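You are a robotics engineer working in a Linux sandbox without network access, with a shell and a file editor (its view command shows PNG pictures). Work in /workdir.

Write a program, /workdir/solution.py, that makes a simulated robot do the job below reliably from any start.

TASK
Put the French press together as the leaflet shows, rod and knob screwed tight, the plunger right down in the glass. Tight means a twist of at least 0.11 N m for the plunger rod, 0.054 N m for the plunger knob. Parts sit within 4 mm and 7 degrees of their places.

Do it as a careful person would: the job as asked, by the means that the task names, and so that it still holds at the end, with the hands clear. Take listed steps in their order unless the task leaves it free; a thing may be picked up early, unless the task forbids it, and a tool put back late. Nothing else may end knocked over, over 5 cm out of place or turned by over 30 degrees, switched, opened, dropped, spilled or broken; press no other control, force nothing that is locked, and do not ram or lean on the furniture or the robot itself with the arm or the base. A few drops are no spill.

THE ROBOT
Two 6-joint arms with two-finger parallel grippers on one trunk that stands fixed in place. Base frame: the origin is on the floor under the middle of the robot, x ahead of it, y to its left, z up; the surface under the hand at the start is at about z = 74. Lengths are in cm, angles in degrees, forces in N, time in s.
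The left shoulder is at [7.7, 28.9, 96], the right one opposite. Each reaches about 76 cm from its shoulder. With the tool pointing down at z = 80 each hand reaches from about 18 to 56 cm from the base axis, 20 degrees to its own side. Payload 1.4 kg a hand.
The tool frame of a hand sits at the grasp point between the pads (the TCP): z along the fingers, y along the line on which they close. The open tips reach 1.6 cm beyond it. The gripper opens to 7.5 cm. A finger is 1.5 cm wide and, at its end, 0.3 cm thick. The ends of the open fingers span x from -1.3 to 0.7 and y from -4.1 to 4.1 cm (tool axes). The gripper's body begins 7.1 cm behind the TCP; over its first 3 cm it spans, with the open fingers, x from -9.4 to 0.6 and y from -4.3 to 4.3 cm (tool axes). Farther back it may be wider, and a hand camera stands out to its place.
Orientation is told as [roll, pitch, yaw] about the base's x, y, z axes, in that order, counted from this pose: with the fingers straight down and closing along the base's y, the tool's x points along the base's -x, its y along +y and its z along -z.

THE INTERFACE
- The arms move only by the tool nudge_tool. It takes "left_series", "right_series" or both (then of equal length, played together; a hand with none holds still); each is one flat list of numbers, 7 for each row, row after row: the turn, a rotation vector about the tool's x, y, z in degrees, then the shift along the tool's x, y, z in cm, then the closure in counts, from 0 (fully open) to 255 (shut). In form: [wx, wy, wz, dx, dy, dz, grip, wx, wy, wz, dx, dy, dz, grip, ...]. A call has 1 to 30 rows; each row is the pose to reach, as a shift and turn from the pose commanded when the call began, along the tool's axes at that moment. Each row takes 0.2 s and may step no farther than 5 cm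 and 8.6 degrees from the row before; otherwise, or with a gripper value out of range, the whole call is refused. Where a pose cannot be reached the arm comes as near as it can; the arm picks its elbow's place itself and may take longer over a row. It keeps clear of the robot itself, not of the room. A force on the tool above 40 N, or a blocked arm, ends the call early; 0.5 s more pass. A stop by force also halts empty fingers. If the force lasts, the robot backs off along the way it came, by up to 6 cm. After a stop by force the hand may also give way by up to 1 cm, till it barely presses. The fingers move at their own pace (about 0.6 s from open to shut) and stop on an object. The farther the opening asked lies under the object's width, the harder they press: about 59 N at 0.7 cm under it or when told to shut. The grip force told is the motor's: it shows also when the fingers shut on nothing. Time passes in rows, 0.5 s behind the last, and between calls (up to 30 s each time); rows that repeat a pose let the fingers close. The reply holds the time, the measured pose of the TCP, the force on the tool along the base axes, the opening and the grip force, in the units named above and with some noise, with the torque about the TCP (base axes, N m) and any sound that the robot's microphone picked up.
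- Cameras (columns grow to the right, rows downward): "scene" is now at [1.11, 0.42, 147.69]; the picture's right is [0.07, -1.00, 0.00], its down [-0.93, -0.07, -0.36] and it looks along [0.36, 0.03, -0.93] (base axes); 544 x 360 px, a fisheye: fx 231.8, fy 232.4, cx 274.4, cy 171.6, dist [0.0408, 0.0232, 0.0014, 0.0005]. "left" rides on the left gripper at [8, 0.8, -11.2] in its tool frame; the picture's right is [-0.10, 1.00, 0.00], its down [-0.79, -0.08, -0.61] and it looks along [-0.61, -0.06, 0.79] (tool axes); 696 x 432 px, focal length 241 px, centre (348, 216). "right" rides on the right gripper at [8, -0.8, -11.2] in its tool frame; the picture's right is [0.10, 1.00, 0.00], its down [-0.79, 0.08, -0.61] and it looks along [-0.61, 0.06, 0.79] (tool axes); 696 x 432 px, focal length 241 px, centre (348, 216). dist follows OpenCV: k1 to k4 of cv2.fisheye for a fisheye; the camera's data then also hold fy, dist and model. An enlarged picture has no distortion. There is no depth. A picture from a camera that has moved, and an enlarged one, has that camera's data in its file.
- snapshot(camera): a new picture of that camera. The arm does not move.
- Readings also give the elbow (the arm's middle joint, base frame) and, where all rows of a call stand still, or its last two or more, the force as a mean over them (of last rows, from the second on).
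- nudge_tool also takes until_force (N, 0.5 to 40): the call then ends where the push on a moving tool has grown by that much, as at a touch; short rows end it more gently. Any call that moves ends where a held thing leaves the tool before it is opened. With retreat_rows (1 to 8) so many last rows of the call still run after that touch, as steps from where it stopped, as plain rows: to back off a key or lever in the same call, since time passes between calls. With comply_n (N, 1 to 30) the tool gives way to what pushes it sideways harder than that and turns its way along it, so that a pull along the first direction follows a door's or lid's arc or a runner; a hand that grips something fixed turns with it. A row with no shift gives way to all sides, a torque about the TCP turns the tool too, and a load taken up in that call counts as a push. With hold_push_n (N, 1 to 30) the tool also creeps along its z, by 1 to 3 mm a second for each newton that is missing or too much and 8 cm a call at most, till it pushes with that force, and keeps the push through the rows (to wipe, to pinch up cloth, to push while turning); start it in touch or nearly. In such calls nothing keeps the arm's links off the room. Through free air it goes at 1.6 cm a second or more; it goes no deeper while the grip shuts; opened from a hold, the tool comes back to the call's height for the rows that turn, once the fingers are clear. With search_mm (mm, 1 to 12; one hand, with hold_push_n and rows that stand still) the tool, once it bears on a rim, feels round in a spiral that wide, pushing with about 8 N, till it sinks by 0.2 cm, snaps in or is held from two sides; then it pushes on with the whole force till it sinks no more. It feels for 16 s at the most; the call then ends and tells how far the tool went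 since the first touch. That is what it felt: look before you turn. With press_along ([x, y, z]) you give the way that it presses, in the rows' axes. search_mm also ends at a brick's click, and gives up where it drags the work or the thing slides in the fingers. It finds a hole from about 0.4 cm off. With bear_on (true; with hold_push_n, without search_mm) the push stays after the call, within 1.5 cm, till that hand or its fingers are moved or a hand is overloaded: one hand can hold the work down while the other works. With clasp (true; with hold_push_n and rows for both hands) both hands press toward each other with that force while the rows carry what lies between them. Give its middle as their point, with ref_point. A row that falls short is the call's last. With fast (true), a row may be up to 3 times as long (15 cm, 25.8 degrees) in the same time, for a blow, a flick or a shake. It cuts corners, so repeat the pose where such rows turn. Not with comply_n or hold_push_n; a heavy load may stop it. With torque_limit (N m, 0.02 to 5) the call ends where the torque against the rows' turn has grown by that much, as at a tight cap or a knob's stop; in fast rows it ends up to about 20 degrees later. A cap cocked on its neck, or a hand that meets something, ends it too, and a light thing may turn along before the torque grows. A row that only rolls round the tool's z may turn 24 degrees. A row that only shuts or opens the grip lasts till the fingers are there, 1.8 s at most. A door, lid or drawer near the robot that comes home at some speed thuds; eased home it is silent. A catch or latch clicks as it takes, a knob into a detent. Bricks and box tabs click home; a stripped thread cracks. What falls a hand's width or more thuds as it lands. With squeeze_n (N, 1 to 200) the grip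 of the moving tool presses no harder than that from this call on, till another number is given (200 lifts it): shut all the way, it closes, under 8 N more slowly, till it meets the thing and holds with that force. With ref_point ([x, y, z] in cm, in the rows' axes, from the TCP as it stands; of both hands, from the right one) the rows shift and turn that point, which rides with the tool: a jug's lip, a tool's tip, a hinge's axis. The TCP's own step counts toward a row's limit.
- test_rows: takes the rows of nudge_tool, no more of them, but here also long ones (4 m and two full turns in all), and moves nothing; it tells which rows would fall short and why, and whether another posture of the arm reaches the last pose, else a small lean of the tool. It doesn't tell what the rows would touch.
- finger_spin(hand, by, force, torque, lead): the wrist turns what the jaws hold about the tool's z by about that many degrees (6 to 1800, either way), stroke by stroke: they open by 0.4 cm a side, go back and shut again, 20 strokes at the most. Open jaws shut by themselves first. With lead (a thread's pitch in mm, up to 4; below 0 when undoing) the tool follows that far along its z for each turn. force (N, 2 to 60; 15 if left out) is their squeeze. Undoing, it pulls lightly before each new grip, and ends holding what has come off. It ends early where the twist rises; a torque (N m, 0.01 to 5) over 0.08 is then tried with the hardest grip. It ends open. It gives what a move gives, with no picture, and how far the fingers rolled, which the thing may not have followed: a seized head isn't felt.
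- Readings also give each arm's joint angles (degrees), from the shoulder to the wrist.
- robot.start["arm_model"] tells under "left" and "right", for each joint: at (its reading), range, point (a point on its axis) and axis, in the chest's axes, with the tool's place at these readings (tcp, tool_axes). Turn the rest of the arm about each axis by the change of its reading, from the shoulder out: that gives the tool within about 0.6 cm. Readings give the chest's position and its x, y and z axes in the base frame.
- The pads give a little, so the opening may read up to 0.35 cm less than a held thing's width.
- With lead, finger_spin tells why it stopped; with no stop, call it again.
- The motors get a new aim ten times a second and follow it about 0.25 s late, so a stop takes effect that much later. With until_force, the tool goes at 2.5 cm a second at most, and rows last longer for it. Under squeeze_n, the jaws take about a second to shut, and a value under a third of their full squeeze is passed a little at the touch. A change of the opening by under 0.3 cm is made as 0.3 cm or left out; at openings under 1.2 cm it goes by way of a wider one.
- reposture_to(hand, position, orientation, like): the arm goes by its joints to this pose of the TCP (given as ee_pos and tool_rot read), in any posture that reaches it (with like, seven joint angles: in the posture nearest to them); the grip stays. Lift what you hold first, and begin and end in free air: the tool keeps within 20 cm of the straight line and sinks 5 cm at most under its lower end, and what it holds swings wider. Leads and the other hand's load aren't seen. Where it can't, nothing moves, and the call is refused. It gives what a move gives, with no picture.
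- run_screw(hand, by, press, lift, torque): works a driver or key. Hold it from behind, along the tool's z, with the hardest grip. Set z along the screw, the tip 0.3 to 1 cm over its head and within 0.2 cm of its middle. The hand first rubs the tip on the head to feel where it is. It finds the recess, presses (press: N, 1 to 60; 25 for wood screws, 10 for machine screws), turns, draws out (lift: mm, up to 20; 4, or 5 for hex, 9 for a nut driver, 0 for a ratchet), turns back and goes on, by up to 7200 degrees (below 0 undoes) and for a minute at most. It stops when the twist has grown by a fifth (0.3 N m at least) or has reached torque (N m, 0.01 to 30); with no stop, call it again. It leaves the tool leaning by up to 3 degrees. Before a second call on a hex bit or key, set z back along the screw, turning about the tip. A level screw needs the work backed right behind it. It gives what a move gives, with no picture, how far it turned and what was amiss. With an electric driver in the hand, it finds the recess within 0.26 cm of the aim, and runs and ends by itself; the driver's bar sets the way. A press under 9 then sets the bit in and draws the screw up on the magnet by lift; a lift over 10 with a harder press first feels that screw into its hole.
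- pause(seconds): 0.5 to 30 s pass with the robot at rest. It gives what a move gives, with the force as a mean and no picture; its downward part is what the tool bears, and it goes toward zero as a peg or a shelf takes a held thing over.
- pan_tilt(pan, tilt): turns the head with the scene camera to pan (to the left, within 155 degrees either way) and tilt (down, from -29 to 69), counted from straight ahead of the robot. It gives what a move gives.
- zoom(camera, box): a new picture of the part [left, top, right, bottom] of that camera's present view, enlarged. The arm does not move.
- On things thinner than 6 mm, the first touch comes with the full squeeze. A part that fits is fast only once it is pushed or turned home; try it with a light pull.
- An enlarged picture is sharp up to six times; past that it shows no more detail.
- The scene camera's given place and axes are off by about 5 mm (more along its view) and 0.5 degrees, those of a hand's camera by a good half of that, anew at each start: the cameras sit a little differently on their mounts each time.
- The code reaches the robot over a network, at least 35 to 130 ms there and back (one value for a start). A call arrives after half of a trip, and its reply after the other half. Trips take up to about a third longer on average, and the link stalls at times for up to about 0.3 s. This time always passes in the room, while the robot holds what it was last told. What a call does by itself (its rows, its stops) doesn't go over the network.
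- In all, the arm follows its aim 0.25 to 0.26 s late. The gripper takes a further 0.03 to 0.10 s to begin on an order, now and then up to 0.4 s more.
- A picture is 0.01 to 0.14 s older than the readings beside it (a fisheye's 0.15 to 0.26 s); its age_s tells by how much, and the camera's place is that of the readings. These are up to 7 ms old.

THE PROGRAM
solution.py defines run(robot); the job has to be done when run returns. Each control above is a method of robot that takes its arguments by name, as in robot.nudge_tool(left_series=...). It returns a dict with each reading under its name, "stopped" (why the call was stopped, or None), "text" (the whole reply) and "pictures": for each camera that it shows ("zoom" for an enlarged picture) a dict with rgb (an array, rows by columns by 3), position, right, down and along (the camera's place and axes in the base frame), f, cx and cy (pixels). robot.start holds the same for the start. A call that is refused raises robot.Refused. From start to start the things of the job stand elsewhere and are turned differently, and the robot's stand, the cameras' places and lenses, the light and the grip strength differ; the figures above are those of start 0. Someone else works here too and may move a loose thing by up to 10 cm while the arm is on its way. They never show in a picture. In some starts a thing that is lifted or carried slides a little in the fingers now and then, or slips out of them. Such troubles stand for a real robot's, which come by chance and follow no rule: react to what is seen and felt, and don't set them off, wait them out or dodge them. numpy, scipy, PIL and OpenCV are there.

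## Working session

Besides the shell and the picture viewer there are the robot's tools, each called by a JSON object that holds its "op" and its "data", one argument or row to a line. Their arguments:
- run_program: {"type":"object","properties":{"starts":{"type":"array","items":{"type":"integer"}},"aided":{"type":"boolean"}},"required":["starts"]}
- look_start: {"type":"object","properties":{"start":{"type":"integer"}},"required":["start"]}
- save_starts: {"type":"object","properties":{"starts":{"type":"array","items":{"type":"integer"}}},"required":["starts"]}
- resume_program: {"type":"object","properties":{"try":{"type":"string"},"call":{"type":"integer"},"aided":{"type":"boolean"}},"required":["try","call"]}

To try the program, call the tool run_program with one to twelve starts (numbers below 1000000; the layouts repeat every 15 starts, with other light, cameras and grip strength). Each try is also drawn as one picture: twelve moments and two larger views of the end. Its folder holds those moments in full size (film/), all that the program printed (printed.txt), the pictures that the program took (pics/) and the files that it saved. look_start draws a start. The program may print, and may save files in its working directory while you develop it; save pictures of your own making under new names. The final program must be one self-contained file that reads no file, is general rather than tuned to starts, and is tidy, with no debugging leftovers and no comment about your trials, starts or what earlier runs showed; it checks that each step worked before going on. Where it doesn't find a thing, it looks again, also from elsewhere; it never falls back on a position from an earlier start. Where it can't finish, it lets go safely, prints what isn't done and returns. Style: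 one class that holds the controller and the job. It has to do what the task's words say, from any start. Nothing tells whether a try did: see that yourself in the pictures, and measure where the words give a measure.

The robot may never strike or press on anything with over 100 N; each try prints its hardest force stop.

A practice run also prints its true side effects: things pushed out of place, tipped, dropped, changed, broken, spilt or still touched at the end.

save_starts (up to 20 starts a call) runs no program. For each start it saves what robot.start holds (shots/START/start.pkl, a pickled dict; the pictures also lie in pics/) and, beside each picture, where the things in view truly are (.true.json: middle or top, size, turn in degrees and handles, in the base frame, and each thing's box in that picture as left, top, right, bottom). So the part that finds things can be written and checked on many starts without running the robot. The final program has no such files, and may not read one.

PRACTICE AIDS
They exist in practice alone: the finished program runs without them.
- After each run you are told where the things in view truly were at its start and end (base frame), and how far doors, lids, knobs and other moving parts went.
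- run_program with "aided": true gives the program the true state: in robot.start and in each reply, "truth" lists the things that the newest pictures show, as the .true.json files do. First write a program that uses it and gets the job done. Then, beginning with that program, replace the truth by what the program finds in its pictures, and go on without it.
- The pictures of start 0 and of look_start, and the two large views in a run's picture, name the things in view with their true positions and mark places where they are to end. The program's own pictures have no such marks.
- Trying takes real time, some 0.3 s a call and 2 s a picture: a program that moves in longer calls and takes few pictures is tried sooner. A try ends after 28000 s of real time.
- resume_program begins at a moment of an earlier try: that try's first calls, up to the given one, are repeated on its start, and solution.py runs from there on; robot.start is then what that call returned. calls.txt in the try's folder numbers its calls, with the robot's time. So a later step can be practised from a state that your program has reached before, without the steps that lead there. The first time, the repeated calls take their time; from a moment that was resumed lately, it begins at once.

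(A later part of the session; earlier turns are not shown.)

```bash
cd /workdir; sed -n 381,700p src/d_job.py; cat dev/mk.sh; cat dev/hook.py; cat dev/dr.sh
```

```text
        self.jiggle(arm, np.array([start] * (1 + press // 10)), (0, press))
        stopped = self.follow(arm, self.around(arm, axis, -degrees), True, push=press, torque_limit=torque)
        if not stopped:
            self.jiggle(arm, np.array([self.pose(arm)] * (1 + press // 10)), (press, 0))
        self.doubt(self.cross.slot, np.array([0, 0, 0, 1, 1, 0]) * (.2 + .012 * press))
        return stopped

    def comes_along(self, arm):
        """Pull lightly, and see whether the stack follows the hand up."""
        start = self.pose(arm)
        self.move(arm, lifted(start, 3), speed=6, touching=True)
        half = (self.place(arm)[2] - start[2, 3]) / 2
        pics = self.views(self.place(self.cross) + [0, 0, 4], 12, arm)
        state = self.x.copy(), self.P.copy()
        self.x[self.cross.slot.stop - 1] += half
        self.doubt(self.cross.slot, [1, 1, 0, .2, .2, half])
        self.best_scores(pics, self.group(self.cross))
        height = self.place(self.cross)[2] - TABLE
        self.x, self.P = state
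        return height > 1.1 * half

    def start_thread(self, part, base):
        """Set the part on the threaded end of the base, make sure that it has caught, and give it a first turn."""
        if self.fitted(part, base, base.height - .4):
            return
        arm, site = self.take(part, LEANS[2:], 200, base, base.height)
        spins = self.stroke_range(arm, part, self.present_hold(arm), site)
        if len(spins) < 4:
            self.set_out_cross()
            raise Trouble('there is no room to turn the %s' % part.name)
        for aside in sum(SEARCH, []):
            self.carry_to(arm, site, spins[0])
            self.line_up(arm, base)
            self.lower(arm, base, base.height - 1, aside)
            self.stroke(arm, base, 15, 4)
            seated = self.pose(arm)
            if self.comes_along(arm):
                break
        else:
            raise Trouble('the %s does not catch on the %s' % (part.name, base.name))
        self.move(arm, lifted(seated, .5), speed=4, touching=True)
        self.glide(arm, seated, 2)
        self.stroke(arm, base, spins[0] - spins[-1] - 15, 4)
        self.release(arm, part)
        self.mount(part, base, base.height - .4, [1, 1, 0, 0, 0, .15])
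        self.doubt(self.cross.slot, [0, 0, 0, .4, .4, 0])
        self.best_scores(self.views(self.place(part), 8, arm), self.standing(), part)
        self.look(arm, part)
        self.withdraw(arm, part)

    def choose_stroke(self, part, leans):
        """The arm, the first hold and the angle of the longest stroke that turns the part where it stands."""
        best, site = Record(merit=NO_WAY), self.spot(self.place(part), rises=(0,))
        for arm in self.arms:
            for lean in leans:
                hold = self.hold(part, lean)
                spins = self.stroke_range(arm, part, hold, site)
                if len(spins) > 2 and len(spins) - .2 * lean > best.merit:
                    best = Record(merit=len(spins) - .2 * lean, arm=arm, hold=turn(2, spins[0]) @ hold,
                                  sweep=spins[0] - spins[-1])
        return best

    def screw_home(self, part, seat, twists):
        """Turn the part until each of the twists, pairs of press and torque, has been felt."""
        self.insist(part)
        self.make_room([part], lambda: self.choose_stroke(part, LEANS[:4]).merit)
        grip = self.choose_stroke(part, LEANS[:4])
        arm = grip.arm
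        self.approach(arm, part, grip.hold)
        felt = turned = 0
        while felt < len(twists):
            if turned > 11 * 360:
                raise Trouble('the %s does not come tight' % part.name)
            self.close_on(arm, part, grip.hold, 200)
            start, angle = self.pose(arm), min(grip.sweep, 45) if felt else grip.sweep
            felt = felt + 1 if self.stroke(arm, part, angle, *twists[felt]) else 0
            self.release(arm, part)
            self.x[part.slot.stop - 1] -= np.clip(self.offset(part, part.parent)[2] - seat, 0, PITCH * angle / 360)
            self.doubt(part.slot, [.2, .2, 0, 0, 0, .02])
            self.look(arm, part)
            turned += max(angle, 90)
            if felt < len(twists):
                back = screw(start @ inverse(self.pose(arm)))[2]
                self.follow(arm, self.around(arm, self.place(part), (back + 30) % 360 - 30))
        self.mount(part, part.parent, seat)
        self.withdraw(arm, part)

    def socket(self):
        return Record(**{**vars(self.rod), 'grip': SOCKET_GRIP})

    def tighten_rod(self):
        """The fingers slip on the thin rod, so its socket is turned until the whole stack turns on the table."""
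        socket = self.socket()
        grip = self.choose_stroke(socket, [55])
        if grip.merit > NO_WAY:
            self.approach(grip.arm, socket, grip.hold)
            self.close_on(grip.arm, socket, grip.hold, 200)
            self.stroke(grip.arm, socket, min(grip.sweep, 30), 21)
            self.release(grip.arm, socket)
            self.look(grip.arm, socket)
            self.withdraw(grip.arm, socket)

    def seat(self, arm, base):
        """Sink the load to the floor of the base; where it catches, swing its foot this way and that."""
        for aside in sum(SEARCH[1:], []):
            self.sink(arm, self.offset(arm.held, base)[2] - FLOOR + .3)
            height = self.offset(arm.held, base)[2]
            if height < FLOOR + .6:
                break
            goal = self.over(arm, base, height + .5)
            foot = self.place(base) + [0, 0, height] - goal[:3, 3]
            goal[:3, :3] = swing(foot, foot + 1.3 * np.r_[aside, 0])[:3, :3] @ goal[:3, :3]
            self.glide(arm, goal, 3)
        if height > FLOOR + 2.5:
            raise Trouble('the %s sticks in the %s' % (arm.held.name, base.name))

    def insert(self, part, leans, force, base, dip, short):
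        """Take a part and put it, with all that it is joined to, into the base; returns the arm, still there."""
        root = self.root(part)
        arm, site = self.take(part, leans, force, base, FLOOR, dip)
        *aside, height = self.offset(root, base)
        if np.hypot(*aside) > 1 or height > base.height - 1:
            self.carry_to(arm, site)
            self.dip_in(arm, base, dip, short)
        self.seat(arm, base)
        self.release(arm, part)
        self.mount(root, base, FLOOR, [0, 0, 0, 0, 0, .3])
        return arm

    def seats(self):
        """The loose members of the finished press: what each rests on, and how high."""
        bases = self.frame, self.glass, self.glass, self.guard, self.lid
        return list(zip((self.glass, self.cross, self.guard, self.lid, self.bush), bases, (FLOOR, FLOOR, *ON_RIM)))

    def plunge(self):
        """Put the plunger into the glass, on whose rim the guard, lid and bush stay behind."""
        arm = None
        if not self.fitted(self.cross, self.glass, FLOOR):
            arm = self.insert(self.knob, TOP_LEANS, 200, self.glass, PLUNGER_DIP, .5)
        for seat in self.seats()[2:]:
            self.mount(*seat)
        if arm:
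            self.look(arm, self.knob)
            self.withdraw(arm, self.knob)

    def frame_glass(self):
        if not self.fitted(self.glass, self.frame, FLOOR):
            arm = self.insert(self.glass, SIDE_LEANS, 40, self.frame, GLASS_DIP, .2)
            self.withdraw(arm, self.glass)
        self.check_seats()

    def measure_seats(self, pics):
        """How far each loose member sits above its seat; each of the lower ones is also tried as caught."""
        prior, best = (self.x, self.P), Record(merit=NO_WAY)
        for caught in None, self.glass, self.cross, self.guard:
            self.x, self.P = map(np.copy, prior)
            for part, base, height in self.seats():
                self.mount(part, base, height, [0, 0, 0, 0, 0, .3])
                self.x[part.slot.stop - 1] = part is caught
            merit = np.nanmean([list(self.observe(pic, self.standing()).values()) for pic in pics])
            if merit > best.merit:
                best = Record(merit=merit + .02 * (caught is None), x=self.x, P=self.P)
        self.x, self.P = best.x, best.P
        return [self.offset(part, base)[2] - height for part, base, height in self.seats()]

    def check_seats(self):
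        """See that all is home. If not, shake the plunger down, or leave the glass to be put in again."""
        self.park_both()
        pics = self.views(self.place(self.guard), 7)
        glass_gap, *gaps = self.measure_seats(pics)
        if glass_gap > .45:
            self.stand(self.glass, self.place(self.glass), .1)
            raise Trouble('the glass is not right down in the frame')
        scores = self.best_scores(pics, self.standing())
        if max(gaps) > .45 or not all(scores[part.name] > SEEN for part in (self.knob, self.lid)):
            self.shake_down()
            raise Trouble('the parts of the press are not all home')

    def shake_down(self):
        """Hold the knob, rock it a little and press it down."""
        site = self.spot(self.place(self.cross), self.group(self.root(self.knob)))
        grip = self.choose_grip(self.knob, TOP_LEANS, site)
        if grip.merit > NO_WAY:
            arm = grip.arm
            self.approach(arm, self.knob, grip.hold)
            self.close_on(arm, self.knob, grip.hold, 200)
            self.jiggle(arm, shift(circle(.2, 0)) @ self.pose(arm), (0, 8))
            self.jiggle(arm, self.pose(arm)[None], (8, 0))
            self.release(arm, self.knob)
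            self.withdraw(arm, self.knob)

    # ---- The job

    def back_off(self):
        """Find out what the hands still hold, and take them back to where they were last clear."""
        for arm in self.arms:
            if arm.held is not None:
                self.grip(arm, 0)
                if abs(arm.opening - arm.gripped.grip[2]) > .45:
                    self.lose(arm.held)
                    arm.held = None
            if arm.way_back is not None:
                if arm.held is None:
                    self.grip(arm, arm.opening + 1.8)
                goal, arm.way_back = arm.way_back, None
                self.move(arm, goal, speed=6, touching=True)

    def attempt(self, step):
        """Do a step, and again from a fresh look if it goes wrong."""
        for count in range(ATTEMPTS):
            try:
                if count:
                    self.back_off()
                    self.survey()
                    self.search()
                return step()
            except self.troubles as trouble:
                print('Trouble: %s.' % trouble)
        raise Trouble('it went wrong %d times' % ATTEMPTS)

    def let_go(self):
        """Set down what the hands hold and take them away, as far as that can be done safely."""
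        for action in self.back_off, self.empty_hands, self.lower_loads, self.park_both:
            try:
                action()
            except self.troubles as trouble:
                print('Trouble while letting go: %s.' % trouble)

    def lower_loads(self):
        """Let down a load that could not be carried to a free place right where it is."""
        for arm in self.arms:
            if arm.held is not None:
                self.sink(arm, max(self.place(arm.held)[2] - TABLE, 0))
                self.stand(arm.held, self.place(arm.held), .5)
                self.release(arm, arm.gripped)
                self.withdraw(arm, arm.gripped)

    def prepare(self):
        self.robot.pan_tilt(pan=-6, tilt=58)
        self.view = self.robot.snapshot(camera='scene')['pictures']['scene']
        self.survey()
        for arm in self.arms:
            self.calibrate(arm)
        self.search()
        self.insist(*self.parts.values())

    def set_out_cross(self):
        """Put the cross plate where both hands can work on it with their fingers pointing down."""
        def merit():
            place = self.place(self.cross)
            reach = max(apart(place, shoulder(side)) for side in (1, -1))
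            spot = self.spot(place + [0, 0, 2.55], self.group(self.cross), (0,))
            turns = [max(len(self.stroke_range(arm, part, self.hold(part, lean), spot)) for arm in self.arms)
                     for part, lean in ((self.rod, 8), (self.socket(), 55))]
            room = max(self.ratings(arm, self.gold, self.hold(self.gold, 0), spot).max() for arm in self.arms)
            return (room + .1 * turns[0] + .7 * min(turns[1], 5) - .3 * max(reach - 38, 0) - .8 * max(reach - 46, 0)
                    - .7 * max(32 - place[0], 0))

        self.insist(self.cross)
        self.empty_hands()
        self.stage(self.cross, merit)

    def set_out_glass(self):
        """See to it that the plunger can be put into the glass and the glass into the frame."""
        def plunging():
            return self.choose_grip(self.knob, TOP_LEANS, self.site(self.glass, FLOOR, PLUNGER_DIP)).merit

        def framing():
            return self.choose_grip(self.glass, SIDE_LEANS, self.site(self.frame, FLOOR, GLASS_DIP)).merit

        def over_frame():
            site = self.site(self.frame, FLOOR, GLASS_DIP)
            return max(self.ratings(arm, self.glass, self.hold(self.glass, lean), site).max()
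                       for arm in self.arms for lean in SIDE_LEANS)

        self.insist(self.cross, self.glass, self.frame)
        self.empty_hands()
        if over_frame() == NO_WAY:
            self.stage(self.frame, over_frame)
        if plunging() < 7.3 or framing() < 6.5:
            self.stage(self.glass, lambda: max(plunging(), -20) + max(framing(), -10))

    def steps(self):
        cross, rod, knob = self.cross, self.rod, self.knob
        return [
            ('find the parts', self.prepare),
            ('set out the cross plate', self.set_out_cross),
            ('silver mesh onto the cross plate', lambda: self.slip_on(self.silver, cross, .8)),
            ('red spacer onto the silver mesh', lambda: self.slip_on(self.red, cross, 1.2)),
            ('gold mesh onto the red spacer', lambda: self.slip_on(self.gold, cross, 1.6)),
            ('spiral plate onto the gold mesh', lambda: self.slip_on(self.spiral, cross, 2)),
            ('rod onto the stud', lambda: self.start_thread(rod, cross)),
            ('screw the rod down', lambda: self.screw_home(rod, 2.55, [(12, .06), (12, .06)])),
            ('tighten the rod', self.tighten_rod),
            ('splash guard onto the rod', lambda: self.slip_on(self.guard, rod, 1.25)),
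            ('lid onto the rod', lambda: self.slip_on(self.lid, rod, 2.7)),
            ('guide bush onto the rod', lambda: self.slip_on(self.bush, rod, 5.4)),
            ('knob onto the rod', lambda: self.start_thread(knob, rod)),
            ('screw the knob tight', lambda: self.screw_home(knob, 15.85, [(8, .06), (26, .16), (26, .16)])),
            ('set out the glass', self.set_out_glass),
            ('plunger into the glass', self.plunge),
            ('glass into the frame, and all parts home', self.frame_glass)]

    def run(self):
        steps = self.steps()
        for number, (name, step) in enumerate(steps):
            try:
                self.attempt(step)
            except Trouble as trouble:
                self.let_go()
                print('Stopped at "%s": %s.' % (name, trouble))
                print('Not done: %s.' % '; '.join(left for left, _ in steps[number:]))
                return
        print('The French press is put together.')


def run(robot):
    FrenchPress(robot).run()
#!/bin/bash
# mk.sh LAST [RESUME] [SAVE]
cd /workdir/src; cat a_geo.py a_parts.py a_const.py a_kin.py a_pic.py b_est.py c_mot.py d_job.py ../dev/hook.py > ../solution.py
echo "LAST=${1:-99};RESUME='${2}';SAVE=${3:-1};DROPS=${4:-0}" >> ../solution.py; python3 -m py_compile ../solution.py


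import pickle, time, os, traceback, copy
np.set_printoptions(precision=2,suppress=True,linewidth=170)
class Tap:
    def __init__(s,r): s.r=r;s.start=r.start;s.Refused=r.Refused;s.n=0;s.truth={t['name']:t for t in r.start.get('truth',[])};s.fresh=set();s.last=r.start;s.pics=0
    def __getattr__(s,k):
        def f(**a):
            o=getattr(s.r,k)(**a);s.n+=1
            if 'left_ee_pos' in o: s.last=o
            if o.get('truth'): s.truth.update({t['name']:t for t in o['truth']});s.fresh={t['name'] for t in o['truth']}
            return o
        return f
LOG=open('log.txt','w',buffering=1)
SEND=open('send.txt','w',buffering=1)
def log(*a): print(*a,file=LOG)
_print=print
def print(*a,**k):
    if 'file' in k: _print(*a,**k)
    else: _print('>>',*a,file=LOG)
def overlay(J,pic):
    im=(255*(pic.rgb/255.)**.65).astype('uint8')
    for e in J.edges(pic,J.known(),step=7):
        for u,v in e.uv: cv2.circle(im,(int(u*16),int(v*16)),8,(0,255,255),-1,cv2.LINE_AA,4)
    return im
def sn(n): return n.split()[1][:3] if n.split()[0] in('plunger','press','guide','splash','copper') else n[:3]
class Dev(FrenchPress):
    k=0
    def near_base(s,a): return min([p for p in s.standing() if p.parent is None],key=lambda p:np.linalg.norm((s.place(p)-s.place(a))[:2]))
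    def miss(s,p): return (s.pose(p)@[0,0,p.height/2,1])[:3]-s.robot.truth.get(p.name,{'centre':np.nan})['centre']
    def state(s): return {k:v for k,v in vars(s).items() if k not in('robot','troubles')}
    def observe(s,pic,parts,moved=None):
        if not parts or parts[0].name=='fingers': return super().observe(pic,parts)
        s.k+=1;before=[s.pose(a) for a in s.arms];held=[a for a in s.arms if a.held is not None]
        rel=[s.place(a.held)-s.place(s.near_base(a)) for a in held]
        if SAVE:
            st={k:v for k,v in s.state().items() if k not in('room','view','observe')};c=pic.cache;im=pic.image;pic.cache={};pic.image=None;vs=[a.view for a in s.arms];s.left.view=s.right.view=None
            pickle.dump((st,pic,parts),open('o%03d.pkl'%s.k,'wb'));pic.cache=c;pic.image=im;s.left.view,s.right.view=vs
        sc=super().observe(pic,parts,moved);a=s.left if pic.camera.name=='left' else s.right
        d=screw(inverse(before[a is s.right])@s.pose(a))
        log('  o%d c%d %s f%d'%(s.k,s.robot.n,pic.camera.name[0],pic.f),' '.join('%s%02d'%(sn(n),v*100) for n,v in sc.items() if v==v),'| %.1f %.2f'%(np.linalg.norm(d[:3]),np.linalg.norm(d[3:])),
            *['load %s'%(s.place(h.held)-s.place(s.near_base(h))-r) for h,r in zip(held,rel)],*['E%s'%(s.miss(h.held)-s.miss(s.near_base(h))) for h in held if s.robot.truth and h.held.name in s.robot.fresh])
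        cv2.imwrite('v%03d.jpg'%s.k,overlay(s,pic)[...,::-1],[1,88])
        return sc
    def play(s,arm,moves,**k):
        q=arm.q.copy();c=arm.command
        try: return super().play(arm,moves,**k)
        finally:
            x=[l for l in s.robot.last['text'].splitlines() if not l.startswith(('clock','left_','right_','chest','head','left joints','right joints'))]
            lag=backward(arm.side,forward(arm.side,c)[0]@motion(moves[-1]))-arm.q if c is not None else None
            print('c%d %s n%d'%(s.robot.n,arm.name[0],len(moves)),'dq',arm.q-q,'lag',lag,'F',arm.force,'z %.2f w %.2f'%(s.place(arm)[2],arm.opening),*x,file=SEND)
            if x and 'torque grew' not in x[0]: log('  c%d'%s.robot.n,*x)
    def settle(s,arm,goal,*a,**k):
        n=s.robot.n;super().settle(arm,goal,*a,**k);e=(goal-s.pose(arm))[:3,3];(abs(e).max()>.2) and log('  settle',e,s.robot.n-n)
    def pick(s,arm,part,tool,*a,**k):
        log(' pick',arm.name,part.name,'lean %.0f'%np.degrees(np.arccos(-tool[2,2])),'q',backward(arm.side,shift(s.place(part))@tool).round(0));super().pick(arm,part,tool,*a,**k);log('  width',arm.opening,s.robot.last[arm.name+'_grip_force'])
    def route(s,arm,goal):
        t=time.time();r=super().route(arm,goal);(time.time()-t>.8) and log('  route',arm.name[0],len(r),goal[:3,3].round(0),'%.1fs'%(time.time()-t));return r
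    def lower(s,arm,base,h,aside):
        z=super().lower(arm,base,h,aside);log('  LOWER',np.round(aside,2),s.offset(arm.held,base)-[0,0,h+.9]);return z
    def dip_in(s,arm,base,*a):
        super().dip_in(arm,base,*a);log('  IN',s.offset(arm.held,base)-[0,0,base.height])
    def sink(s,arm,d):
        z=s.place(arm)[2];super().sink(arm,d);log('  SINK %.1f of %.1f'%(z-s.place(arm)[2],d),arm.force)
    def stroke(s,arm,part,deg,press,torque=None):
        p=s.place(arm);r=super().stroke(arm,part,deg,press,torque);log('  STROKE',arm.name[0],deg,press,r,s.place(arm)-p,'h %.2f'%s.offset(part,part.parent or part)[2]);return r
    def comes_along(s,arm):
        f=s.observe;L=[]
        def g(*a): r=f(*a);L.append(s.place(s.cross)[2]-74);return r
        s.observe=g
        try: r=super().comes_along(arm)
        finally: del s.observe
        log('  PULL',r,np.array(L));return r
    def put_down(s,arm,p): log(' PUT',arm.held.name,p);super().put_down(arm,p)
    def back_off(s): log(' RECOVER call',s.robot.n,traceback.format_exc().count('ValueError'));super().back_off()
    def measure_seats(s,pics): g=super().measure_seats(pics);log('  SEATS',np.array(g));return g
    plan={};step=0;gone=()
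    def missing(s): return [p for p in super().missing() if p.name not in s.gone]
    def wants(s,arm,mode):
        if arm.held is not None and s.plan.get(s.step)==mode: del s.plan[s.step];return True
    def drop(s,arm,mode,to=None):
        log(' DROP',mode,arm.held.name,s.place(arm.held));arm.closure=0
        if to is not None: s.move(arm,to)
        s.grip(arm,7.5);s.robot.pause(seconds=1);arm.way_back=lifted(s.pose(arm),8);s.move(arm,arm.way_back);raise Trouble('test drop')
    def travel(s,arm,goal):
        if s.wants(arm,'lift'): s.drop(arm,'lift')
        if s.wants(arm,'travel'):
            P=[s.pose(arm)]+s.route(arm,goal);W=[(i,T) for i,(a,b) in enumerate(zip(P,P[1:])) for T in between(a,b,np.linspace(0,1,int(distance(a,b))+2))]
            k=s.rng.integers(len(W));s.move(arm,*P[1:W[k][0]+1],W[k][1]);s.drop(arm,'travel',W[min(k+3,len(W)-1)][1])
        if s.wants(arm,'topple'):
            p=arm.held;tilt={'plunger knob':50,'guide bush':75}.get(p.name,25);h=s.present_hold(arm);lean=np.degrees(np.arccos(-h[2,2]))+tilt
            G=np.array([tool_pose(sp+[0,0,h[2,3]+1.5+4.5*(lean>50)],hd,lean) for sp in s.free_spots(p)[:4] for hd in s.rng.permutation(np.arange(-90,91,30))])
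            ok=np.minimum(*s.clearance(arm,G,arm.opening,laden=False))>1
            super().travel(arm,G[ok.argmax()]);s.drop(arm,'topple')
        super().travel(arm,goal)
    def line_up(s,arm,base,dip=0):
        if s.wants(arm,'over'): s.settle(arm,shift(np.r_[s.rng.normal(0,.15,2),0])@s.over(arm,base,base.height+1.5+.05*dip,dip=dip));s.drop(arm,'over')
        super().line_up(arm,base,dip)
    def search(s):
        super().search();log(' found',*['%s%s'%(sn(p.name),s.place(p)[:2].round()) for p in s.standing() if p.parent is None],'missing',[p.name for p in s.missing()])
        for p in s.parts.values():
            if p.fell_from is not None: log(' FALLEN',p.name,p.found,p.sure,(s.pose(p)@[0,0,p.height/2,1])[:3],'axis',s.pose(p)[:3,2],'true',{k:v for k,v in s.robot.truth.get(p.name,{}).items() if k in('centre','foot_top_z')})
def refresh(J):
    F=FrenchPress(Record(Refused=Trouble,start=pickle.load(open("/workdir/shots/0/start.pkl","rb"))))
    for k,v in vars(F).items(): vars(J).setdefault(k,v)
    for n,p in F.parts.items():
        for k,v in vars(p).items():
            if (k in PARTS[n] and k!='foot') or k in('recess','height','radius','weight') or not hasattr(J.parts[n],k): setattr(J.parts[n],k,v if k!='sure' else True)
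    for a,b in zip(F.arms,J.arms):
        for k,v in vars(a).items(): vars(b).setdefault(k,v)
def run(robot):
    robot=Tap(robot);J=Dev.__new__(Dev) if RESUME else Dev(robot);J.robot=robot;first=0;J.troubles=Trouble,robot.Refused
    if RESUME:
        vars(J).update(pickle.load(open(RESUME,'rb')));first=int(RESUME[-6:-4]);robot.n=J.calls;refresh(J)
    skip=();last=LAST
    if DROPS:
        J.rng=R=np.random.default_rng(int(1000*abs(sum(robot.start['left_ee_pos']))+77*robot.start['pictures']['scene']['rgb'].mean()));c=lambda *a:a[R.integers(len(a))]
        if R.random()<.5: J.plan={**{i:c('travel','travel','travel','over','lift') for i in(2,3,4,5)},1:c('travel',0),6:c('travel','topple','over')};last=7
        else: J.plan={6:c('topple',0),9:c('travel','over',0),10:c('travel','over',0),11:c('travel','topple'),12:c('travel','topple','topple'),15:c('travel','over',0),16:c('travel','over',0)};skip=(2,3,4,5,7,8,13)
        log('PLAN',J.plan)
    for i,(nm,step) in enumerate(J.steps()):
        if i<first or i in skip: continue
        J.step=i

        J.calls=robot.n;pickle.dump(J.state(),open('s%02d.pkl'%i,'wb'));log('STEP',i,'call',robot.n,'t',robot.last.get('clock'))
        if i>=last: break
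        try: J.attempt(step) if hasattr(J,'attempt') else step()
        except Exception:
            log(traceback.format_exc());_print('failed at step',i,traceback.format_exc().splitlines()[-1]);J.let_go()
            if DROPS and i in(2,3,4,5,9,10,11):
                for p in J.parts.values():
                    if p.fell_from is not None: p.fell_from=None;p.parent=None;p.found=False;J.gone+=(p.name,)
                continue
            break
        if robot.truth: log('  err',' '.join('%s%s'%(sn(p.name),(J.pose(p)@[0,0,p.height/2,1])[:3]-robot.truth[p.name]['centre']) for p in J.group(J.root(J.cross))[-4:]),[(sn(p.name),robot.truth[p.name]["foot_top_z"]) for p in J.group(J.root(J.cross))[-2:]],'rel',[(robot.truth[a]['yaw']-robot.truth[b]['yaw'])%360 for a,b in(('plunger rod','cross plate'),('plunger knob','plunger rod'))])
#!/bin/bash
grep -E 'PLAN|^STEP|DROP|FALLEN|^>>|pick|PUT' runs/$1/log.txt | grep -v "test drop" | sed "s/  */ /g; s/\[ /[/g; s/\([ \[-]\)0\./\1./g; s/ q \[.*//; s/{'centre'://; s/'foot_top_z': //; s/Trouble: //; s/ call.*//; s/plunger //; s/True True/SURE/; s/ mesh\| spacer\| plate//" | cut -c1-125
```

```bash
cd /workdir; for s in 27 28 20; do echo "== $s"; dev/dr.sh 051_start$s | uniq | head -60; done
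```

```text
== 27
PLAN {2: 'travel', 3: 'over', 4: 'over', 5: 'travel', 1: 0, 6: 'topple'}
STEP 0
STEP 1
 pick left cross lean 0
 PUT cross [31. 1. 74.]
STEP 2
 pick left silver lean 0
 DROP travel silver [38.01 8.85 83.39]
 FALLEN silver SURE [33.72 6.44 74.29] axis [.05 .01 1. ] true  [34.0, 6.0, 74.2], [74.0, 74.4]}
 pick left silver lean 0
STEP 3
 pick left red lean 16
 DROP over red [31.27 .98 79.1 ]
 FALLEN red True False [31.2 1.68 74.75] axis [-.09 -.11 .99] true  [31.2, .6, 75.4], [75.2, 75.6]}
STEP 4
 pick left gold lean 0
 DROP over gold [31.25 1.2 79.22]
 FALLEN gold False False [40.92 -.54 74.99] axis [.12 -.21 .97] true  [31.5, .9, 77.5], [75.1, 79.9]}
>> the gold is nowhere to be seen.
 FALLEN gold False False [38.8 10.7 75. ] axis [. . 1.] true  [31.5, .9, 77.5], [75.1, 79.9]}
>> the gold is nowhere to be seen.
 FALLEN gold False False [41.2 -.8 75. ] axis [. . 1.] true  [31.5, .9, 77.5], [75.1, 79.9]}
>> the gold is nowhere to be seen.
 FALLEN gold False False [38.48 10.06 74.99] axis [-.12 -.21 .97] true  [31.5, .9, 77.5], [75.1, 79.9]}
>> the gold is nowhere to be seen.
STEP 5
 pick left spiral lean 0
 DROP travel spiral [33.67 1.79 81.12]
 FALLEN spiral SURE [35.56 2.01 75.44] axis [.41 .1 .91] true  [35.6, 1.6, 75.5], [73.5, 77.5]}
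 pick left spiral lean 8
STEP 6
 pick left rod lean 32
 DROP topple rod [32.05 4.77 81.56]
 FALLEN rod SURE [28.33 16.55 74.3 ] axis [-.56 .83 -.02] true  [28.4, 15.8, 74.6], [73.2, 76.0]}
>> there is no room to work with the rod.
 FALLEN rod SURE [28.29 16.35 74.45] axis [-.56 .83 -.02] true  [28.4, 15.8, 74.6], [73.2, 76.0]}
 pick left rod lean 55
>> the left arm was stopped (stopped in row 4 (left hand): the force on the tool passed its limit at 44 N (the readings are f
 FALLEN rod SURE [28.25 16.31 74.52] axis [-.55 .83 -.02] true  [28.4, 15.8, 74.6], [73.2, 76.0]}
 pick left rod lean 55
>> the left arm was stopped (stopped in row 4 (left hand): the force on the tool passed its limit at 44 N (the readings are f
 FALLEN rod SURE [28.25 16.31 74.51] axis [-.55 .83 -.02] true  [28.4, 15.8, 74.6], [73.2, 76.0]}
 pick left rod lean 55
>> the left arm was stopped (stopped in row 4 (left hand): the force on the tool passed its limit at 43 N (the readings are f
== 28
PLAN {2: 'over', 3: 'lift', 4: 'lift', 5: 'travel', 1: 0, 6: 'over'}
STEP 0
STEP 1
 pick right cross lean 0
 PUT cross [35. -7. 74.]
STEP 2
 pick left silver lean 0
 DROP over silver [35.48 -7.09 79.14]
 FALLEN silver False False [35.55 -4.4 74.99] axis [.24 . .97] true  [35.5, -7.2, 77.4], [74.4, 80.4]}
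STEP 3
 pick left red lean 0
 DROP lift red [52.07 23.15 78.66]
 FALLEN red SURE [52.14 23.16 76.07] axis [.01 -.01 1. ] true  [52.0, 22.9, 76.2], [76.0, 76.4]}
 pick left red lean 0
STEP 4
 pick left gold lean 0
 DROP lift gold [41.37 30.17 78.97]
 FALLEN gold SURE [41.42 30.17 76.11] axis [.01 .01 1. ] true  [41.3, 29.9, 76.2], [76.0, 76.4]}
 pick left gold lean 0
STEP 5
 pick left spiral lean 0
 DROP travel spiral [35.07 -3.79 84.22]
 FALLEN spiral SURE [34.92 -3.78 75.92] axis [-.05 .11 .99] true  [35.0, -3.9, 75.9], [75.0, 76.9]}
 pick right spiral lean 0
STEP 6
 pick left rod lean 24
 DROP over rod [34.93 -7.22 79.05]
>> the left arm is too short.
 FALLEN rod True False [33.5 -5.24 74.44] axis [-1. .06 -.02] true  [25.3, -6.4, 75.6], [73.1, 78.1]}
 FALLEN rod True False [33.22 -5.32 74.66] axis [-1. .06 -.05] true  [25.3, -6.4, 75.6], [73.1, 78.1]}
>> there is no room to work with the rod.
 FALLEN rod True False [33.06 -5.97 75.24] axis [-.99 .11 -.08] true  [25.3, -6.4, 75.6], [73.1, 78.1]}
 FALLEN rod True False [27.89 -1.76 71.07] axis [-.98 .11 -.15] true  [25.3, -6.4, 75.6], [73.1, 78.1]}
>> there is no room to work with the rod.
 FALLEN rod True False [27.62 -2.03 71.4 ] axis [-1. . -.04] true  [25.3, -6.4, 75.6], [73.1, 78.1]}
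 FALLEN rod SURE [26.4 -7.76 74.41] axis [-.97 .23 -.04] true  [25.3, -6.4, 75.6], [73.1, 78.1]}
>> there is no room to work with the rod.
== 20
PLAN {2: 'travel', 3: 'over', 4: 'travel', 5: 'over', 1: 0, 6: 'topple'}
STEP 0
STEP 1
 pick left cross lean 0
 PUT cross [33. 1. 74.]
STEP 2
 pick left silver lean 24
 DROP travel silver [49.81 19.91 84.05]
 FALLEN silver SURE [50.45 21.14 75.92] axis [.13 .35 .93] true  [50.5, 20.7, 76.1], [74.5, 77.6]}
 pick left silver lean 0
STEP 3
 pick left red lean 24
 DROP over red [33.05 1.15 79.05]
 FALLEN red SURE [33.01 .99 75.38] axis [-.01 -.02 1. ] true  [33.1, .7, 75.4], [75.2, 75.6]}
>> the cross is nowhere to be seen.
 FALLEN red SURE [33. .99 75.38] axis [-.01 -.02 1. ] true  [33.1, .7, 75.4], [75.2, 75.6]}
>> the cross is nowhere to be seen.
 FALLEN red SURE [33. 1.01 75.38] axis [-.01 -.02 1. ] true  [33.1, .7, 75.4], [75.2, 75.6]}
>> the cross is nowhere to be seen.
 FALLEN red SURE [33. 1.02 75.38] axis [-.01 -.02 1. ] true  [33.1, .7, 75.4], [75.2, 75.6]}
>> the cross is nowhere to be seen.
STEP 4
>> the cross is nowhere to be seen.
>> the gold is nowhere to be seen.
>> the cross is nowhere to be seen.
STEP 5
>> the cross is nowhere to be seen.
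STEP 6
>> the cross is nowhere to be seen.
```

```bash
cd /workdir; for s in 23 21 25 26; do echo "== $s"; dev/dr.sh 051_start$s | uniq | cut -c1-112 | head -48; done
```

```text
== 23
PLAN {6: 0, 9: 'over', 10: 'travel', 11: 'topple', 12: 'topple', 15: 0, 16: 0}
STEP 0
STEP 1
 pick right cross lean 0
 PUT cross [35. . 74.]
STEP 6
 pick left rod lean 16
STEP 9
 pick right splash guard lean 16
 DROP over splash guard [36.05 -.18 95.48]
>> the right arm is too short.
 FALLEN splash guard SURE [36.18 -.06 79.54] axis [-.04 -.01 1. ] true  [35.9, -.1, 79.6], [78.3, 80.8]}
STEP 10
 pick right copper lid lean 16
 DROP travel copper lid [36.17 -.96 96.74]
>> the right arm is too short.
 FALLEN copper lid SURE [41.09 -12.83 75.33] axis [-.02 -.01 1. ] true  [40.7, -12.9, 75.3], [74.0, 76.7]}
 pick right copper lid lean 16
STEP 11
 pick right guide bush lean 32
>> there is no clear way for the right hand.
STEP 12
 pick left knob lean 32
>> there is no clear way for the left hand.
STEP 14
STEP 15
 pick right knob lean 40
STEP 16
 pick right glass beaker lean 66
== 21
PLAN {2: 'travel', 3: 'travel', 4: 'travel', 5: 'travel', 1: 0, 6: 'travel'}
STEP 0
STEP 1
 pick left cross lean 0
 PUT cross [36. 2. 74.]
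STEP 2
 pick left silver lean 0
 DROP travel silver [44.34 22.06 80.44]
 FALLEN silver SURE [45.24 21.64 75.69] axis [.29 -.14 .95] true  [45.2, 21.6, 75.9], [74.7, 77.2]}
 pick left silver lean 16
STEP 3
 pick left red lean 0
 DROP travel red [47.31 10.91 84.13]
 FALLEN red SURE [47.41 10.85 74.49] axis [.06 -.18 .98] true  [47.3, 10.9, 74.7], [73.8, 75.6]}
 pick left red lean 8
STEP 4
 pick left gold lean 0
 DROP travel gold [40.17 18.86 81.61]
 FALLEN gold SURE [38.63 19.24 74.98] axis [.02 .01 1. ] true  [38.6, 19.2, 75.0], [74.8, 75.2]}
 pick left gold lean 0
STEP 5
 pick left spiral lean 0
 DROP travel spiral [43.74 14.91 79.56]
 FALLEN spiral SURE [44. 13.92 75.38] axis [-.05 -.37 .93] true  [43.6, 13.8, 76.2], [74.4, 78.0]}
 pick left spiral lean 0
>> the spiral is not where it was.
 FALLEN spiral SURE [43.99 13.92 75.42] axis [-.05 -.37 .93] true  [43.6, 13.8, 76.2], [74.4, 78.0]}
 pick left spiral lean 0
>> the left arm was stopped (stopped in row 1 (left hand): the held thing left the tool; the commanded pose is n
 FALLEN spiral SURE [43.74 10.83 74.43] axis [.06 -.2 .98] true  [43.5, 10.8, 74.9], [74.0, 75.8]}
 pick left spiral lean 8
STEP 6
 pick left rod lean 24
 DROP travel rod [46.56 12.58 82.51]
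 FALLEN rod SURE [49.38 5.53 73.6 ] axis [.31 -.95 -.08] true  [49.1, 3.2, 74.6], [73.2, 76.0]}
>> there is no room to work with the rod.
 FALLEN rod SURE [49.48 5.57 73.43] axis [.31 -.95 -.08] true  [49.1, 3.2, 74.6], [73.2, 76.0]}
>> there is no room to work with the rod.
 FALLEN rod SURE [49.48 5.56 73.41] axis [.31 -.95 -.08] true  [49.1, 3.2, 74.6], [73.2, 76.0]}
>> there is no room to work with the rod.
 FALLEN rod SURE [48.41 4.46 75.54] axis [.27 -.96 -.05] true  [49.1, 3.2, 74.6], [73.2, 76.0]}
 pick right press frame lean 8
 PUT press frame [40. -19. 74.]
 pick right rod lean 72
>> the fingers did not close on the rod.
== 25
PLAN {2: 'lift', 3: 'travel', 4: 'travel', 5: 'lift', 1: 0, 6: 'over'}
STEP 0
STEP 1
 pick right cross lean 0
 PUT cross [32. -1. 74.]
STEP 2
 pick left silver lean 0
 DROP lift silver [44.91 16.52 78.82]
 FALLEN silver SURE [44.96 16.57 75.98] axis [-. -.02 1. ] true  [45.2, 16.1, 76.2], [76.0, 76.4]}
 pick left silver lean 0
STEP 3
 pick left red lean 0
 DROP travel red [34.38 .39 83.34]
 FALLEN red SURE [35.57 1.17 75.02] axis [.21 .19 .96] true  [35.9, .9, 75.0], [73.7, 76.4]}
 pick left red lean 0
STEP 4
 pick left gold lean 0
 DROP travel gold [34.13 13.97 85.58]
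 FALLEN gold SURE [34.12 14.2 75.85] axis [.03 .34 .94] true  [34.4, 13.8, 76.0], [74.6, 77.4]}
 pick left gold lean 0
STEP 5
 pick left spiral lean 0
 DROP lift spiral [34.55 9.03 79.05]
 FALLEN spiral SURE [34.55 9.08 76.21] axis [.01 -. 1. ] true  [34.8, 8.7, 76.3], [76.0, 76.6]}
 pick left spiral lean 0
STEP 6
 pick left rod lean 16
 DROP over rod [32.44 -1.14 79.31]
 FALLEN rod SURE [31.92 -1.66 85.63] axis [.03 .06 1. ] true  [32.5, -1.4, 85.5], [77.2, 93.9]}
STEP 7
== 26
PLAN {2: 'lift', 3: 'travel', 4: 'over', 5: 'travel', 1: 0, 6: 'over'}
STEP 0
STEP 1
 pick left cross lean 40
 PUT cross [37. -1. 74.]
STEP 2
 pick left silver lean 0
 DROP lift silver [52.82 24.93 79.11]
 FALLEN silver SURE [56.14 25.06 74.96] axis [.22 -.04 .97] true  [56.0, 24.5, 75.7], [74.7, 76.8]}
 pick left silver lean 48
STEP 3
 pick left red lean 0
 DROP travel red [48.87 14.45 81.73]
 FALLEN red SURE [49.06 14.38 75.96] axis [.34 -.07 .94] true  [49.4, 14.1, 76.0], [74.4, 77.6]}
 pick left red lean 32
STEP 4
 pick left gold lean 0
 DROP over gold [37.6 -1.3 79.01]
 FALLEN gold SURE [37.66 -1.35 75.9 ] axis [.04 .01 1. ] true  [38.0, -1.5, 75.8], [75.6, 76.0]}
STEP 5
 pick left spiral lean 0
 DROP travel spiral [37.49 -1.49 80.27]
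 FALLEN spiral SURE [37.68 -1.81 76.1 ] axis [.2 -.12 .97] true  [37.7, -1.8, 77.7], [75.5, 79.9]}
 FALLEN spiral SURE [39.1 -1.92 75.97] axis [.15 -.48 .87] true  [37.7, -1.8, 77.7], [75.5, 79.9]}
 pick left spiral lean 40
>> the spiral is not where it was.
 FALLEN spiral SURE [37.62 -1.74 76.23] axis [.14 -.11 .98] true  [37.7, -1.8, 77.7], [75.5, 79.9]}
 FALLEN spiral SURE [37.33 -1.7 77.74] axis [-.38 -.26 .89] true  [37.7, -1.8, 77.7], [75.5, 79.9]}
 pick right spiral lean 0
STEP 6
 pick left rod lean 32
 DROP over rod [38.23 -1.49 79.02]
 FALLEN rod SURE [44.36 -7.46 75.42] axis [.75 -.65 .09] true  [44.9, -6.0, 80.7], [76.2, 85.1]}
 FALLEN rod SURE [42.48 -6.48 72.92] axis [.74 -.68 -.04] true  [44.9, -6.0, 80.7], [76.2, 85.1]}
>> there is no room to work with the rod.
 FALLEN rod SURE [42.73 -6.46 74.01] axis [.75 -.66 .03] true  [44.9, -6.0, 80.7], [76.2, 85.1]}
 FALLEN rod SURE [42.63 -4.38 80.52] axis [.28 -. .96] true  [44.9, -6.0, 80.7], [76.2, 85.1]}
 pick right rod lean 24
>> the rod is not where it was.
 FALLEN rod SURE [44.97 -8.35 74.48] axis [.75 -.66 .06] true  [44.9, -6.0, 80.7], [76.2, 85.1]}
 FALLEN rod SURE [44.06 -7.45 74.7 ] axis [.74 -.67 .02] true  [44.9, -6.0, 80.7], [76.2, 85.1]}
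 pick right press frame lean 32
 PUT press frame [57. -2. 74.]
 pick right rod lean 72
>> the rod is not where it was.
 FALLEN rod SURE [47.14 -3.68 75.97] axis [.98 -.2 -.07] true  [46.8, -3.2, 76.8], [75.0, 78.5]}
 FALLEN rod SURE [47.57 -3.96 75.54] axis [.98 -.19 -.06] true  [46.8, -3.2, 76.8], [75.0, 78.5]}
 pick right press frame lean 32
```

```bash
cd /workdir; for f in $(grep -l "left the tool" runs/*/log.txt); do echo "== $f"; grep -n -E "left the tool| pick |^STEP" $f | grep -B1 "left the tool" | grep -v "^--" | cut -c1-95 | head -8; done 2>/dev/null | head -90; ls runs | sed 's/_.*//' | uniq -c | tail -22 | tr '\n' ' '
```

```text
== runs/015_start0/log.txt
85: pick left spiral plate lean 0 q [28. 53. 75. 52. 90. 13.]
119:<run_path>.Trouble: the left arm stopped: stopped in row 7 (left hand): the held thing left
121:>> failed at step 5 <run_path>.Trouble: the left arm stopped: stopped in row 7 (left hand):
== runs/042_start1/log.txt
166: pick left copper lid lean 16 q [49. 63. 54. 48. 95. 18.]
169:  c396 stopped in row 6 (left hand): the held thing left the tool; the commanded pose is no
170:>> Trying again: the left arm was stopped (stopped in row 6 (left hand): the held thing lef
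== runs/050_start1006/log.txt
318: pick left glass beaker lean 32 q [33. 37. 89. 22. 91.  2.]
321:  c732 stopped in row 6 (left hand): the held thing left the tool; the commanded pose is no
322:>> Trouble: the left arm was stopped (stopped in row 6 (left hand): the held thing left the
378: pick left glass beaker lean 72 q [ 56.  42. 114. -48.  79.  -4.]
385:  c863 stopped in row 8 (left hand): the held thing left the tool; the commanded pose is no
386:>> Trouble: the left arm was stopped (stopped in row 8 (left hand): the held thing left the
== runs/050_start1011/log.txt
21: pick left silver mesh lean 0 q [-2. 48. 85. 47. 90. 88.]
29:  c68 stopped in row 9 (left hand): the held thing left the tool; the commanded pose is now 
30:>> Trouble: the left arm was stopped (stopped in row 9 (left hand): the held thing left the 
== runs/050_start1017/log.txt
203: pick left copper lid lean 0 q [ 60.  34. 110.  36.  90.   7.]
210:  c463 stopped in row 5 (left hand): the held thing left the tool; the commanded pose is no
211:>> Trouble: the left arm was stopped (stopped in row 5 (left hand): the held thing left the
== runs/051_start21/log.txt
143: pick left spiral plate lean 0 q [19. 50. 82. 47. 90. 41.]
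150:  c301 stopped in row 1 (left hand): the held thing left the tool; the commanded pose is no
151:>> Trouble: the left arm was stopped (stopped in row 1 (left hand): the held thing left the
      1 030       1 031       1 032       1 033       1 034       1 035       1 036       1 037       1 038       1 039       1 040       4 041       4 042       1 043       1 044       6 045       1 046       5 047       1 048       1 049      12 050      12 051 
```

```bash
cd /workdir; p(){ sed -n "$2p" runs/$1/log.txt | cut -c1-150; echo; }; p 050_start1006 318,323; p 050_start1006 378,388; p 050_start1017 203,213; p 042_start1 166,170; grep -h -B3 -A1 "left the tool" runs/050_start1006/send.txt runs/050_start1017/send.txt runs/050_start1011/send.txt | sed 's/lag.*F/F/; s/  */ /g' | cut -c1-130; ls runs/*/log.txt | wc -l
```

```text
 pick left glass beaker lean 32 q [33. 37. 89. 22. 91.  2.]
  o222 c725 l f240 gla63 fra72 | 0.3 0.21
  o223 c728 l f240 lid87 gla61 fra73 | 0.1 0.06
  c732 stopped in row 6 (left hand): the held thing left the tool; the commanded pose is now the measured one
>> Trouble: the left arm was stopped (stopped in row 6 (left hand): the held thing left the tool; the commanded pose is now the measured one).
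 RECOVER call 732 0

 pick left glass beaker lean 72 q [ 56.  42. 114. -48.  79.  -4.]
  o263 c852 l f240 cro66 sil71 red76 gol69 spi72 rod71 gua74 lid66 kno77 gla65 | 2.2 1.28
  settle [ 0.06 -0.04  0.23] 2
  o264 c856 l f240 cro68 sil68 red72 gol71 spi69 rod72 gua66 lid67 gla65 | 0.3 0.06
  o265 c862 l f240  | 0.0 0.00 load [0. 0. 0.]
  o266 c862 l f240 gla69 cro81 sil79 red77 gol70 spi69 rod75 gua52 lid78 | 0.0 0.01 load [-0.09  0.19 -0.06]
  width 6.56 33.0
  c863 stopped in row 8 (left hand): the held thing left the tool; the commanded pose is now the measured one
>> Trouble: the left arm was stopped (stopped in row 8 (left hand): the held thing left the tool; the commanded pose is now the measured one).
 RECOVER call 863 0
  o267 c873 s f749 fra70 | 0.5 0.16

 pick left copper lid lean 0 q [ 60.  34. 110.  36.  90.   7.]
  o144 c454 l f240 cro84 sil79 red86 gol83 spi65 gua81 lid73 | 0.6 0.40
  settle [ 0.08 -0.07  0.21] 1
  o145 c457 l f240 cro87 sil80 red87 gol85 spi74 gua78 lid70 | 0.0 0.03
  o146 c462 l f240 cro72 sil76 red75 gol69 spi59 gua77 | 0.1 0.02 load [0.02 0.01 0.01]
  o147 c462 l f240 lid76 | 0.0 0.00 load [ 0.02 -0.04 -0.03]
  width 2.15 25.9
  c463 stopped in row 5 (left hand): the held thing left the tool; the commanded pose is now the measured one
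>> Trouble: the left arm was stopped (stopped in row 5 (left hand): the held thing left the tool; the commanded pose is now the measured one).
 RECOVER call 463 0
  o148 c473 s f748 cro69 sil61 red79 gol65 spi76 rod71 gua74 bus87 kno53 gla69 fra75 | 0.2 0.03

 pick left copper lid lean 16 q [49. 63. 54. 48. 95. 18.]
  o98 c386 l f240 gua88 lid72 bus75 kno70 gla61 | 0.3 0.20
  o99 c389 l f240 gua85 lid71 kno77 gla57 | 0.1 0.03
  c396 stopped in row 6 (left hand): the held thing left the tool; the commanded pose is now the measured one
>> Trying again: the left arm was stopped (stopped in row 6 (left hand): the held thing left the tool; the commanded pose is now the measured one).

c729 l n6 dq [-0.23 1.8 2.58 -4.32 -0.22 -0.39] F [ 0.3 -0.1 0.5] z 84.72 w 7.48
c730 l n10 dq [ 0.18 -0.04 0.4 -0.39 0.1 0.1 ] F [-0.8 -0.2 -0.4] z 84.53 w 7.48
c731 l n2 dq [-0.03 -0.05 0.02 -0. 0.01 -0.1 ] F [ 0.5 -0.9 -0.2] z 84.56 w 6.52
c732 l n6 dq [-0.38 -2.92 -4.51 5.4 -0.01 -0.3 ] F [ 0.3 -0.8 0.5] z 88.75 w 3.04 stopped in row 6 (left hand): the held thing lef
c733 l n2 dq [ 0.04 0.02 0.02 0. 0.09 -0.1 ] F [-2.1 0.6 -0.1] z 88.72 w 0.44
--
c859 l n10 dq [ 0.16 -0.2 0.07 -0.11 0.21 -0. ] F [0.1 0.2 0. ] z 83.94 w 7.52
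c860 l n2 dq [-0.04 0. 0. 0. -0.12 0. ] F [-0.7 0.4 -1.3] z 83.94 w 6.56
c861 l n7 dq [-0.4 -4.89 -0.35 5.52 -0.5 -0.1 ] F [ 0. -0.1 -3.8] z 86.80 w 6.56
c863 l n30 dq [-7.21 -7.84 4.15 -1.82 -1.19 -0.4 ] F [-0.2 -1.1 -0.7] z 92.19 w 4.08 stopped in row 8 (left hand): the held thing 
c864 l n2 dq [ 0.22 -0.04 0.11 0.02 -0.1 0.1 ] F [ 0.3 -0.5 -1.3] z 92.13 w 1.20
--
c459 l n10 dq [-0.22 0.21 -0.14 -0.15 0.41 -0.1 ] F [-1. 0.5 0.4] z 77.54 w 4.02
c460 l n2 dq [-0.02 -0.09 0.08 -0.12 -0.09 0.1 ] F [ 0.1 -0.9 -0.4] z 77.56 w 2.15
c461 l n6 dq [-0.28 -3.95 -1.97 5.5 0.09 -0.3 ] F [-0.2 1. -1.2] z 80.57 w 2.15
c463 l n30 dq [ 1.93 -2.32 -4.52 6.69 -0.12 -9.6 ] F [ 0.9 -2. -0.5] z 83.66 w 0.00 stopped in row 5 (left hand): the held thing l
c464 l n2 dq [-0.02 0.07 -0.01 0.01 0.01 -0. ] F [-0.2 0.4 -1.2] z 83.63 w 0.00
--
c64 l n30 dq [ 39.7 -0.75 -6.01 6.72 -0.6 -25.6 ] F [-1.1 0.9 0.8] z 83.11 w 5.53
c65 l n5 dq [ 4.95 2.6 -0.62 -2.32 0.02 2.7 ] F [ 0.4 -0.4 0.3] z 81.40 w 5.53
c67 l n10 dq [-0.17 0.53 0.74 -1.28 0.49 -0. ] F [ 1.2 -0.5 0.1] z 80.68 w 5.53
c68 l n10 dq [ 0.04 0.12 0.4 -0.11 -0.01 0. ] F [ 1. -1.7 -0.7] z 80.44 w 2.02 stopped in row 9 (left hand): the held thing left t
c69 l n2 dq [-0.12 -0.01 0.12 -0.27 0.01 -0.01] F [ 2. -2.3 -0.5] z 80.39 w 0.00
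76
```

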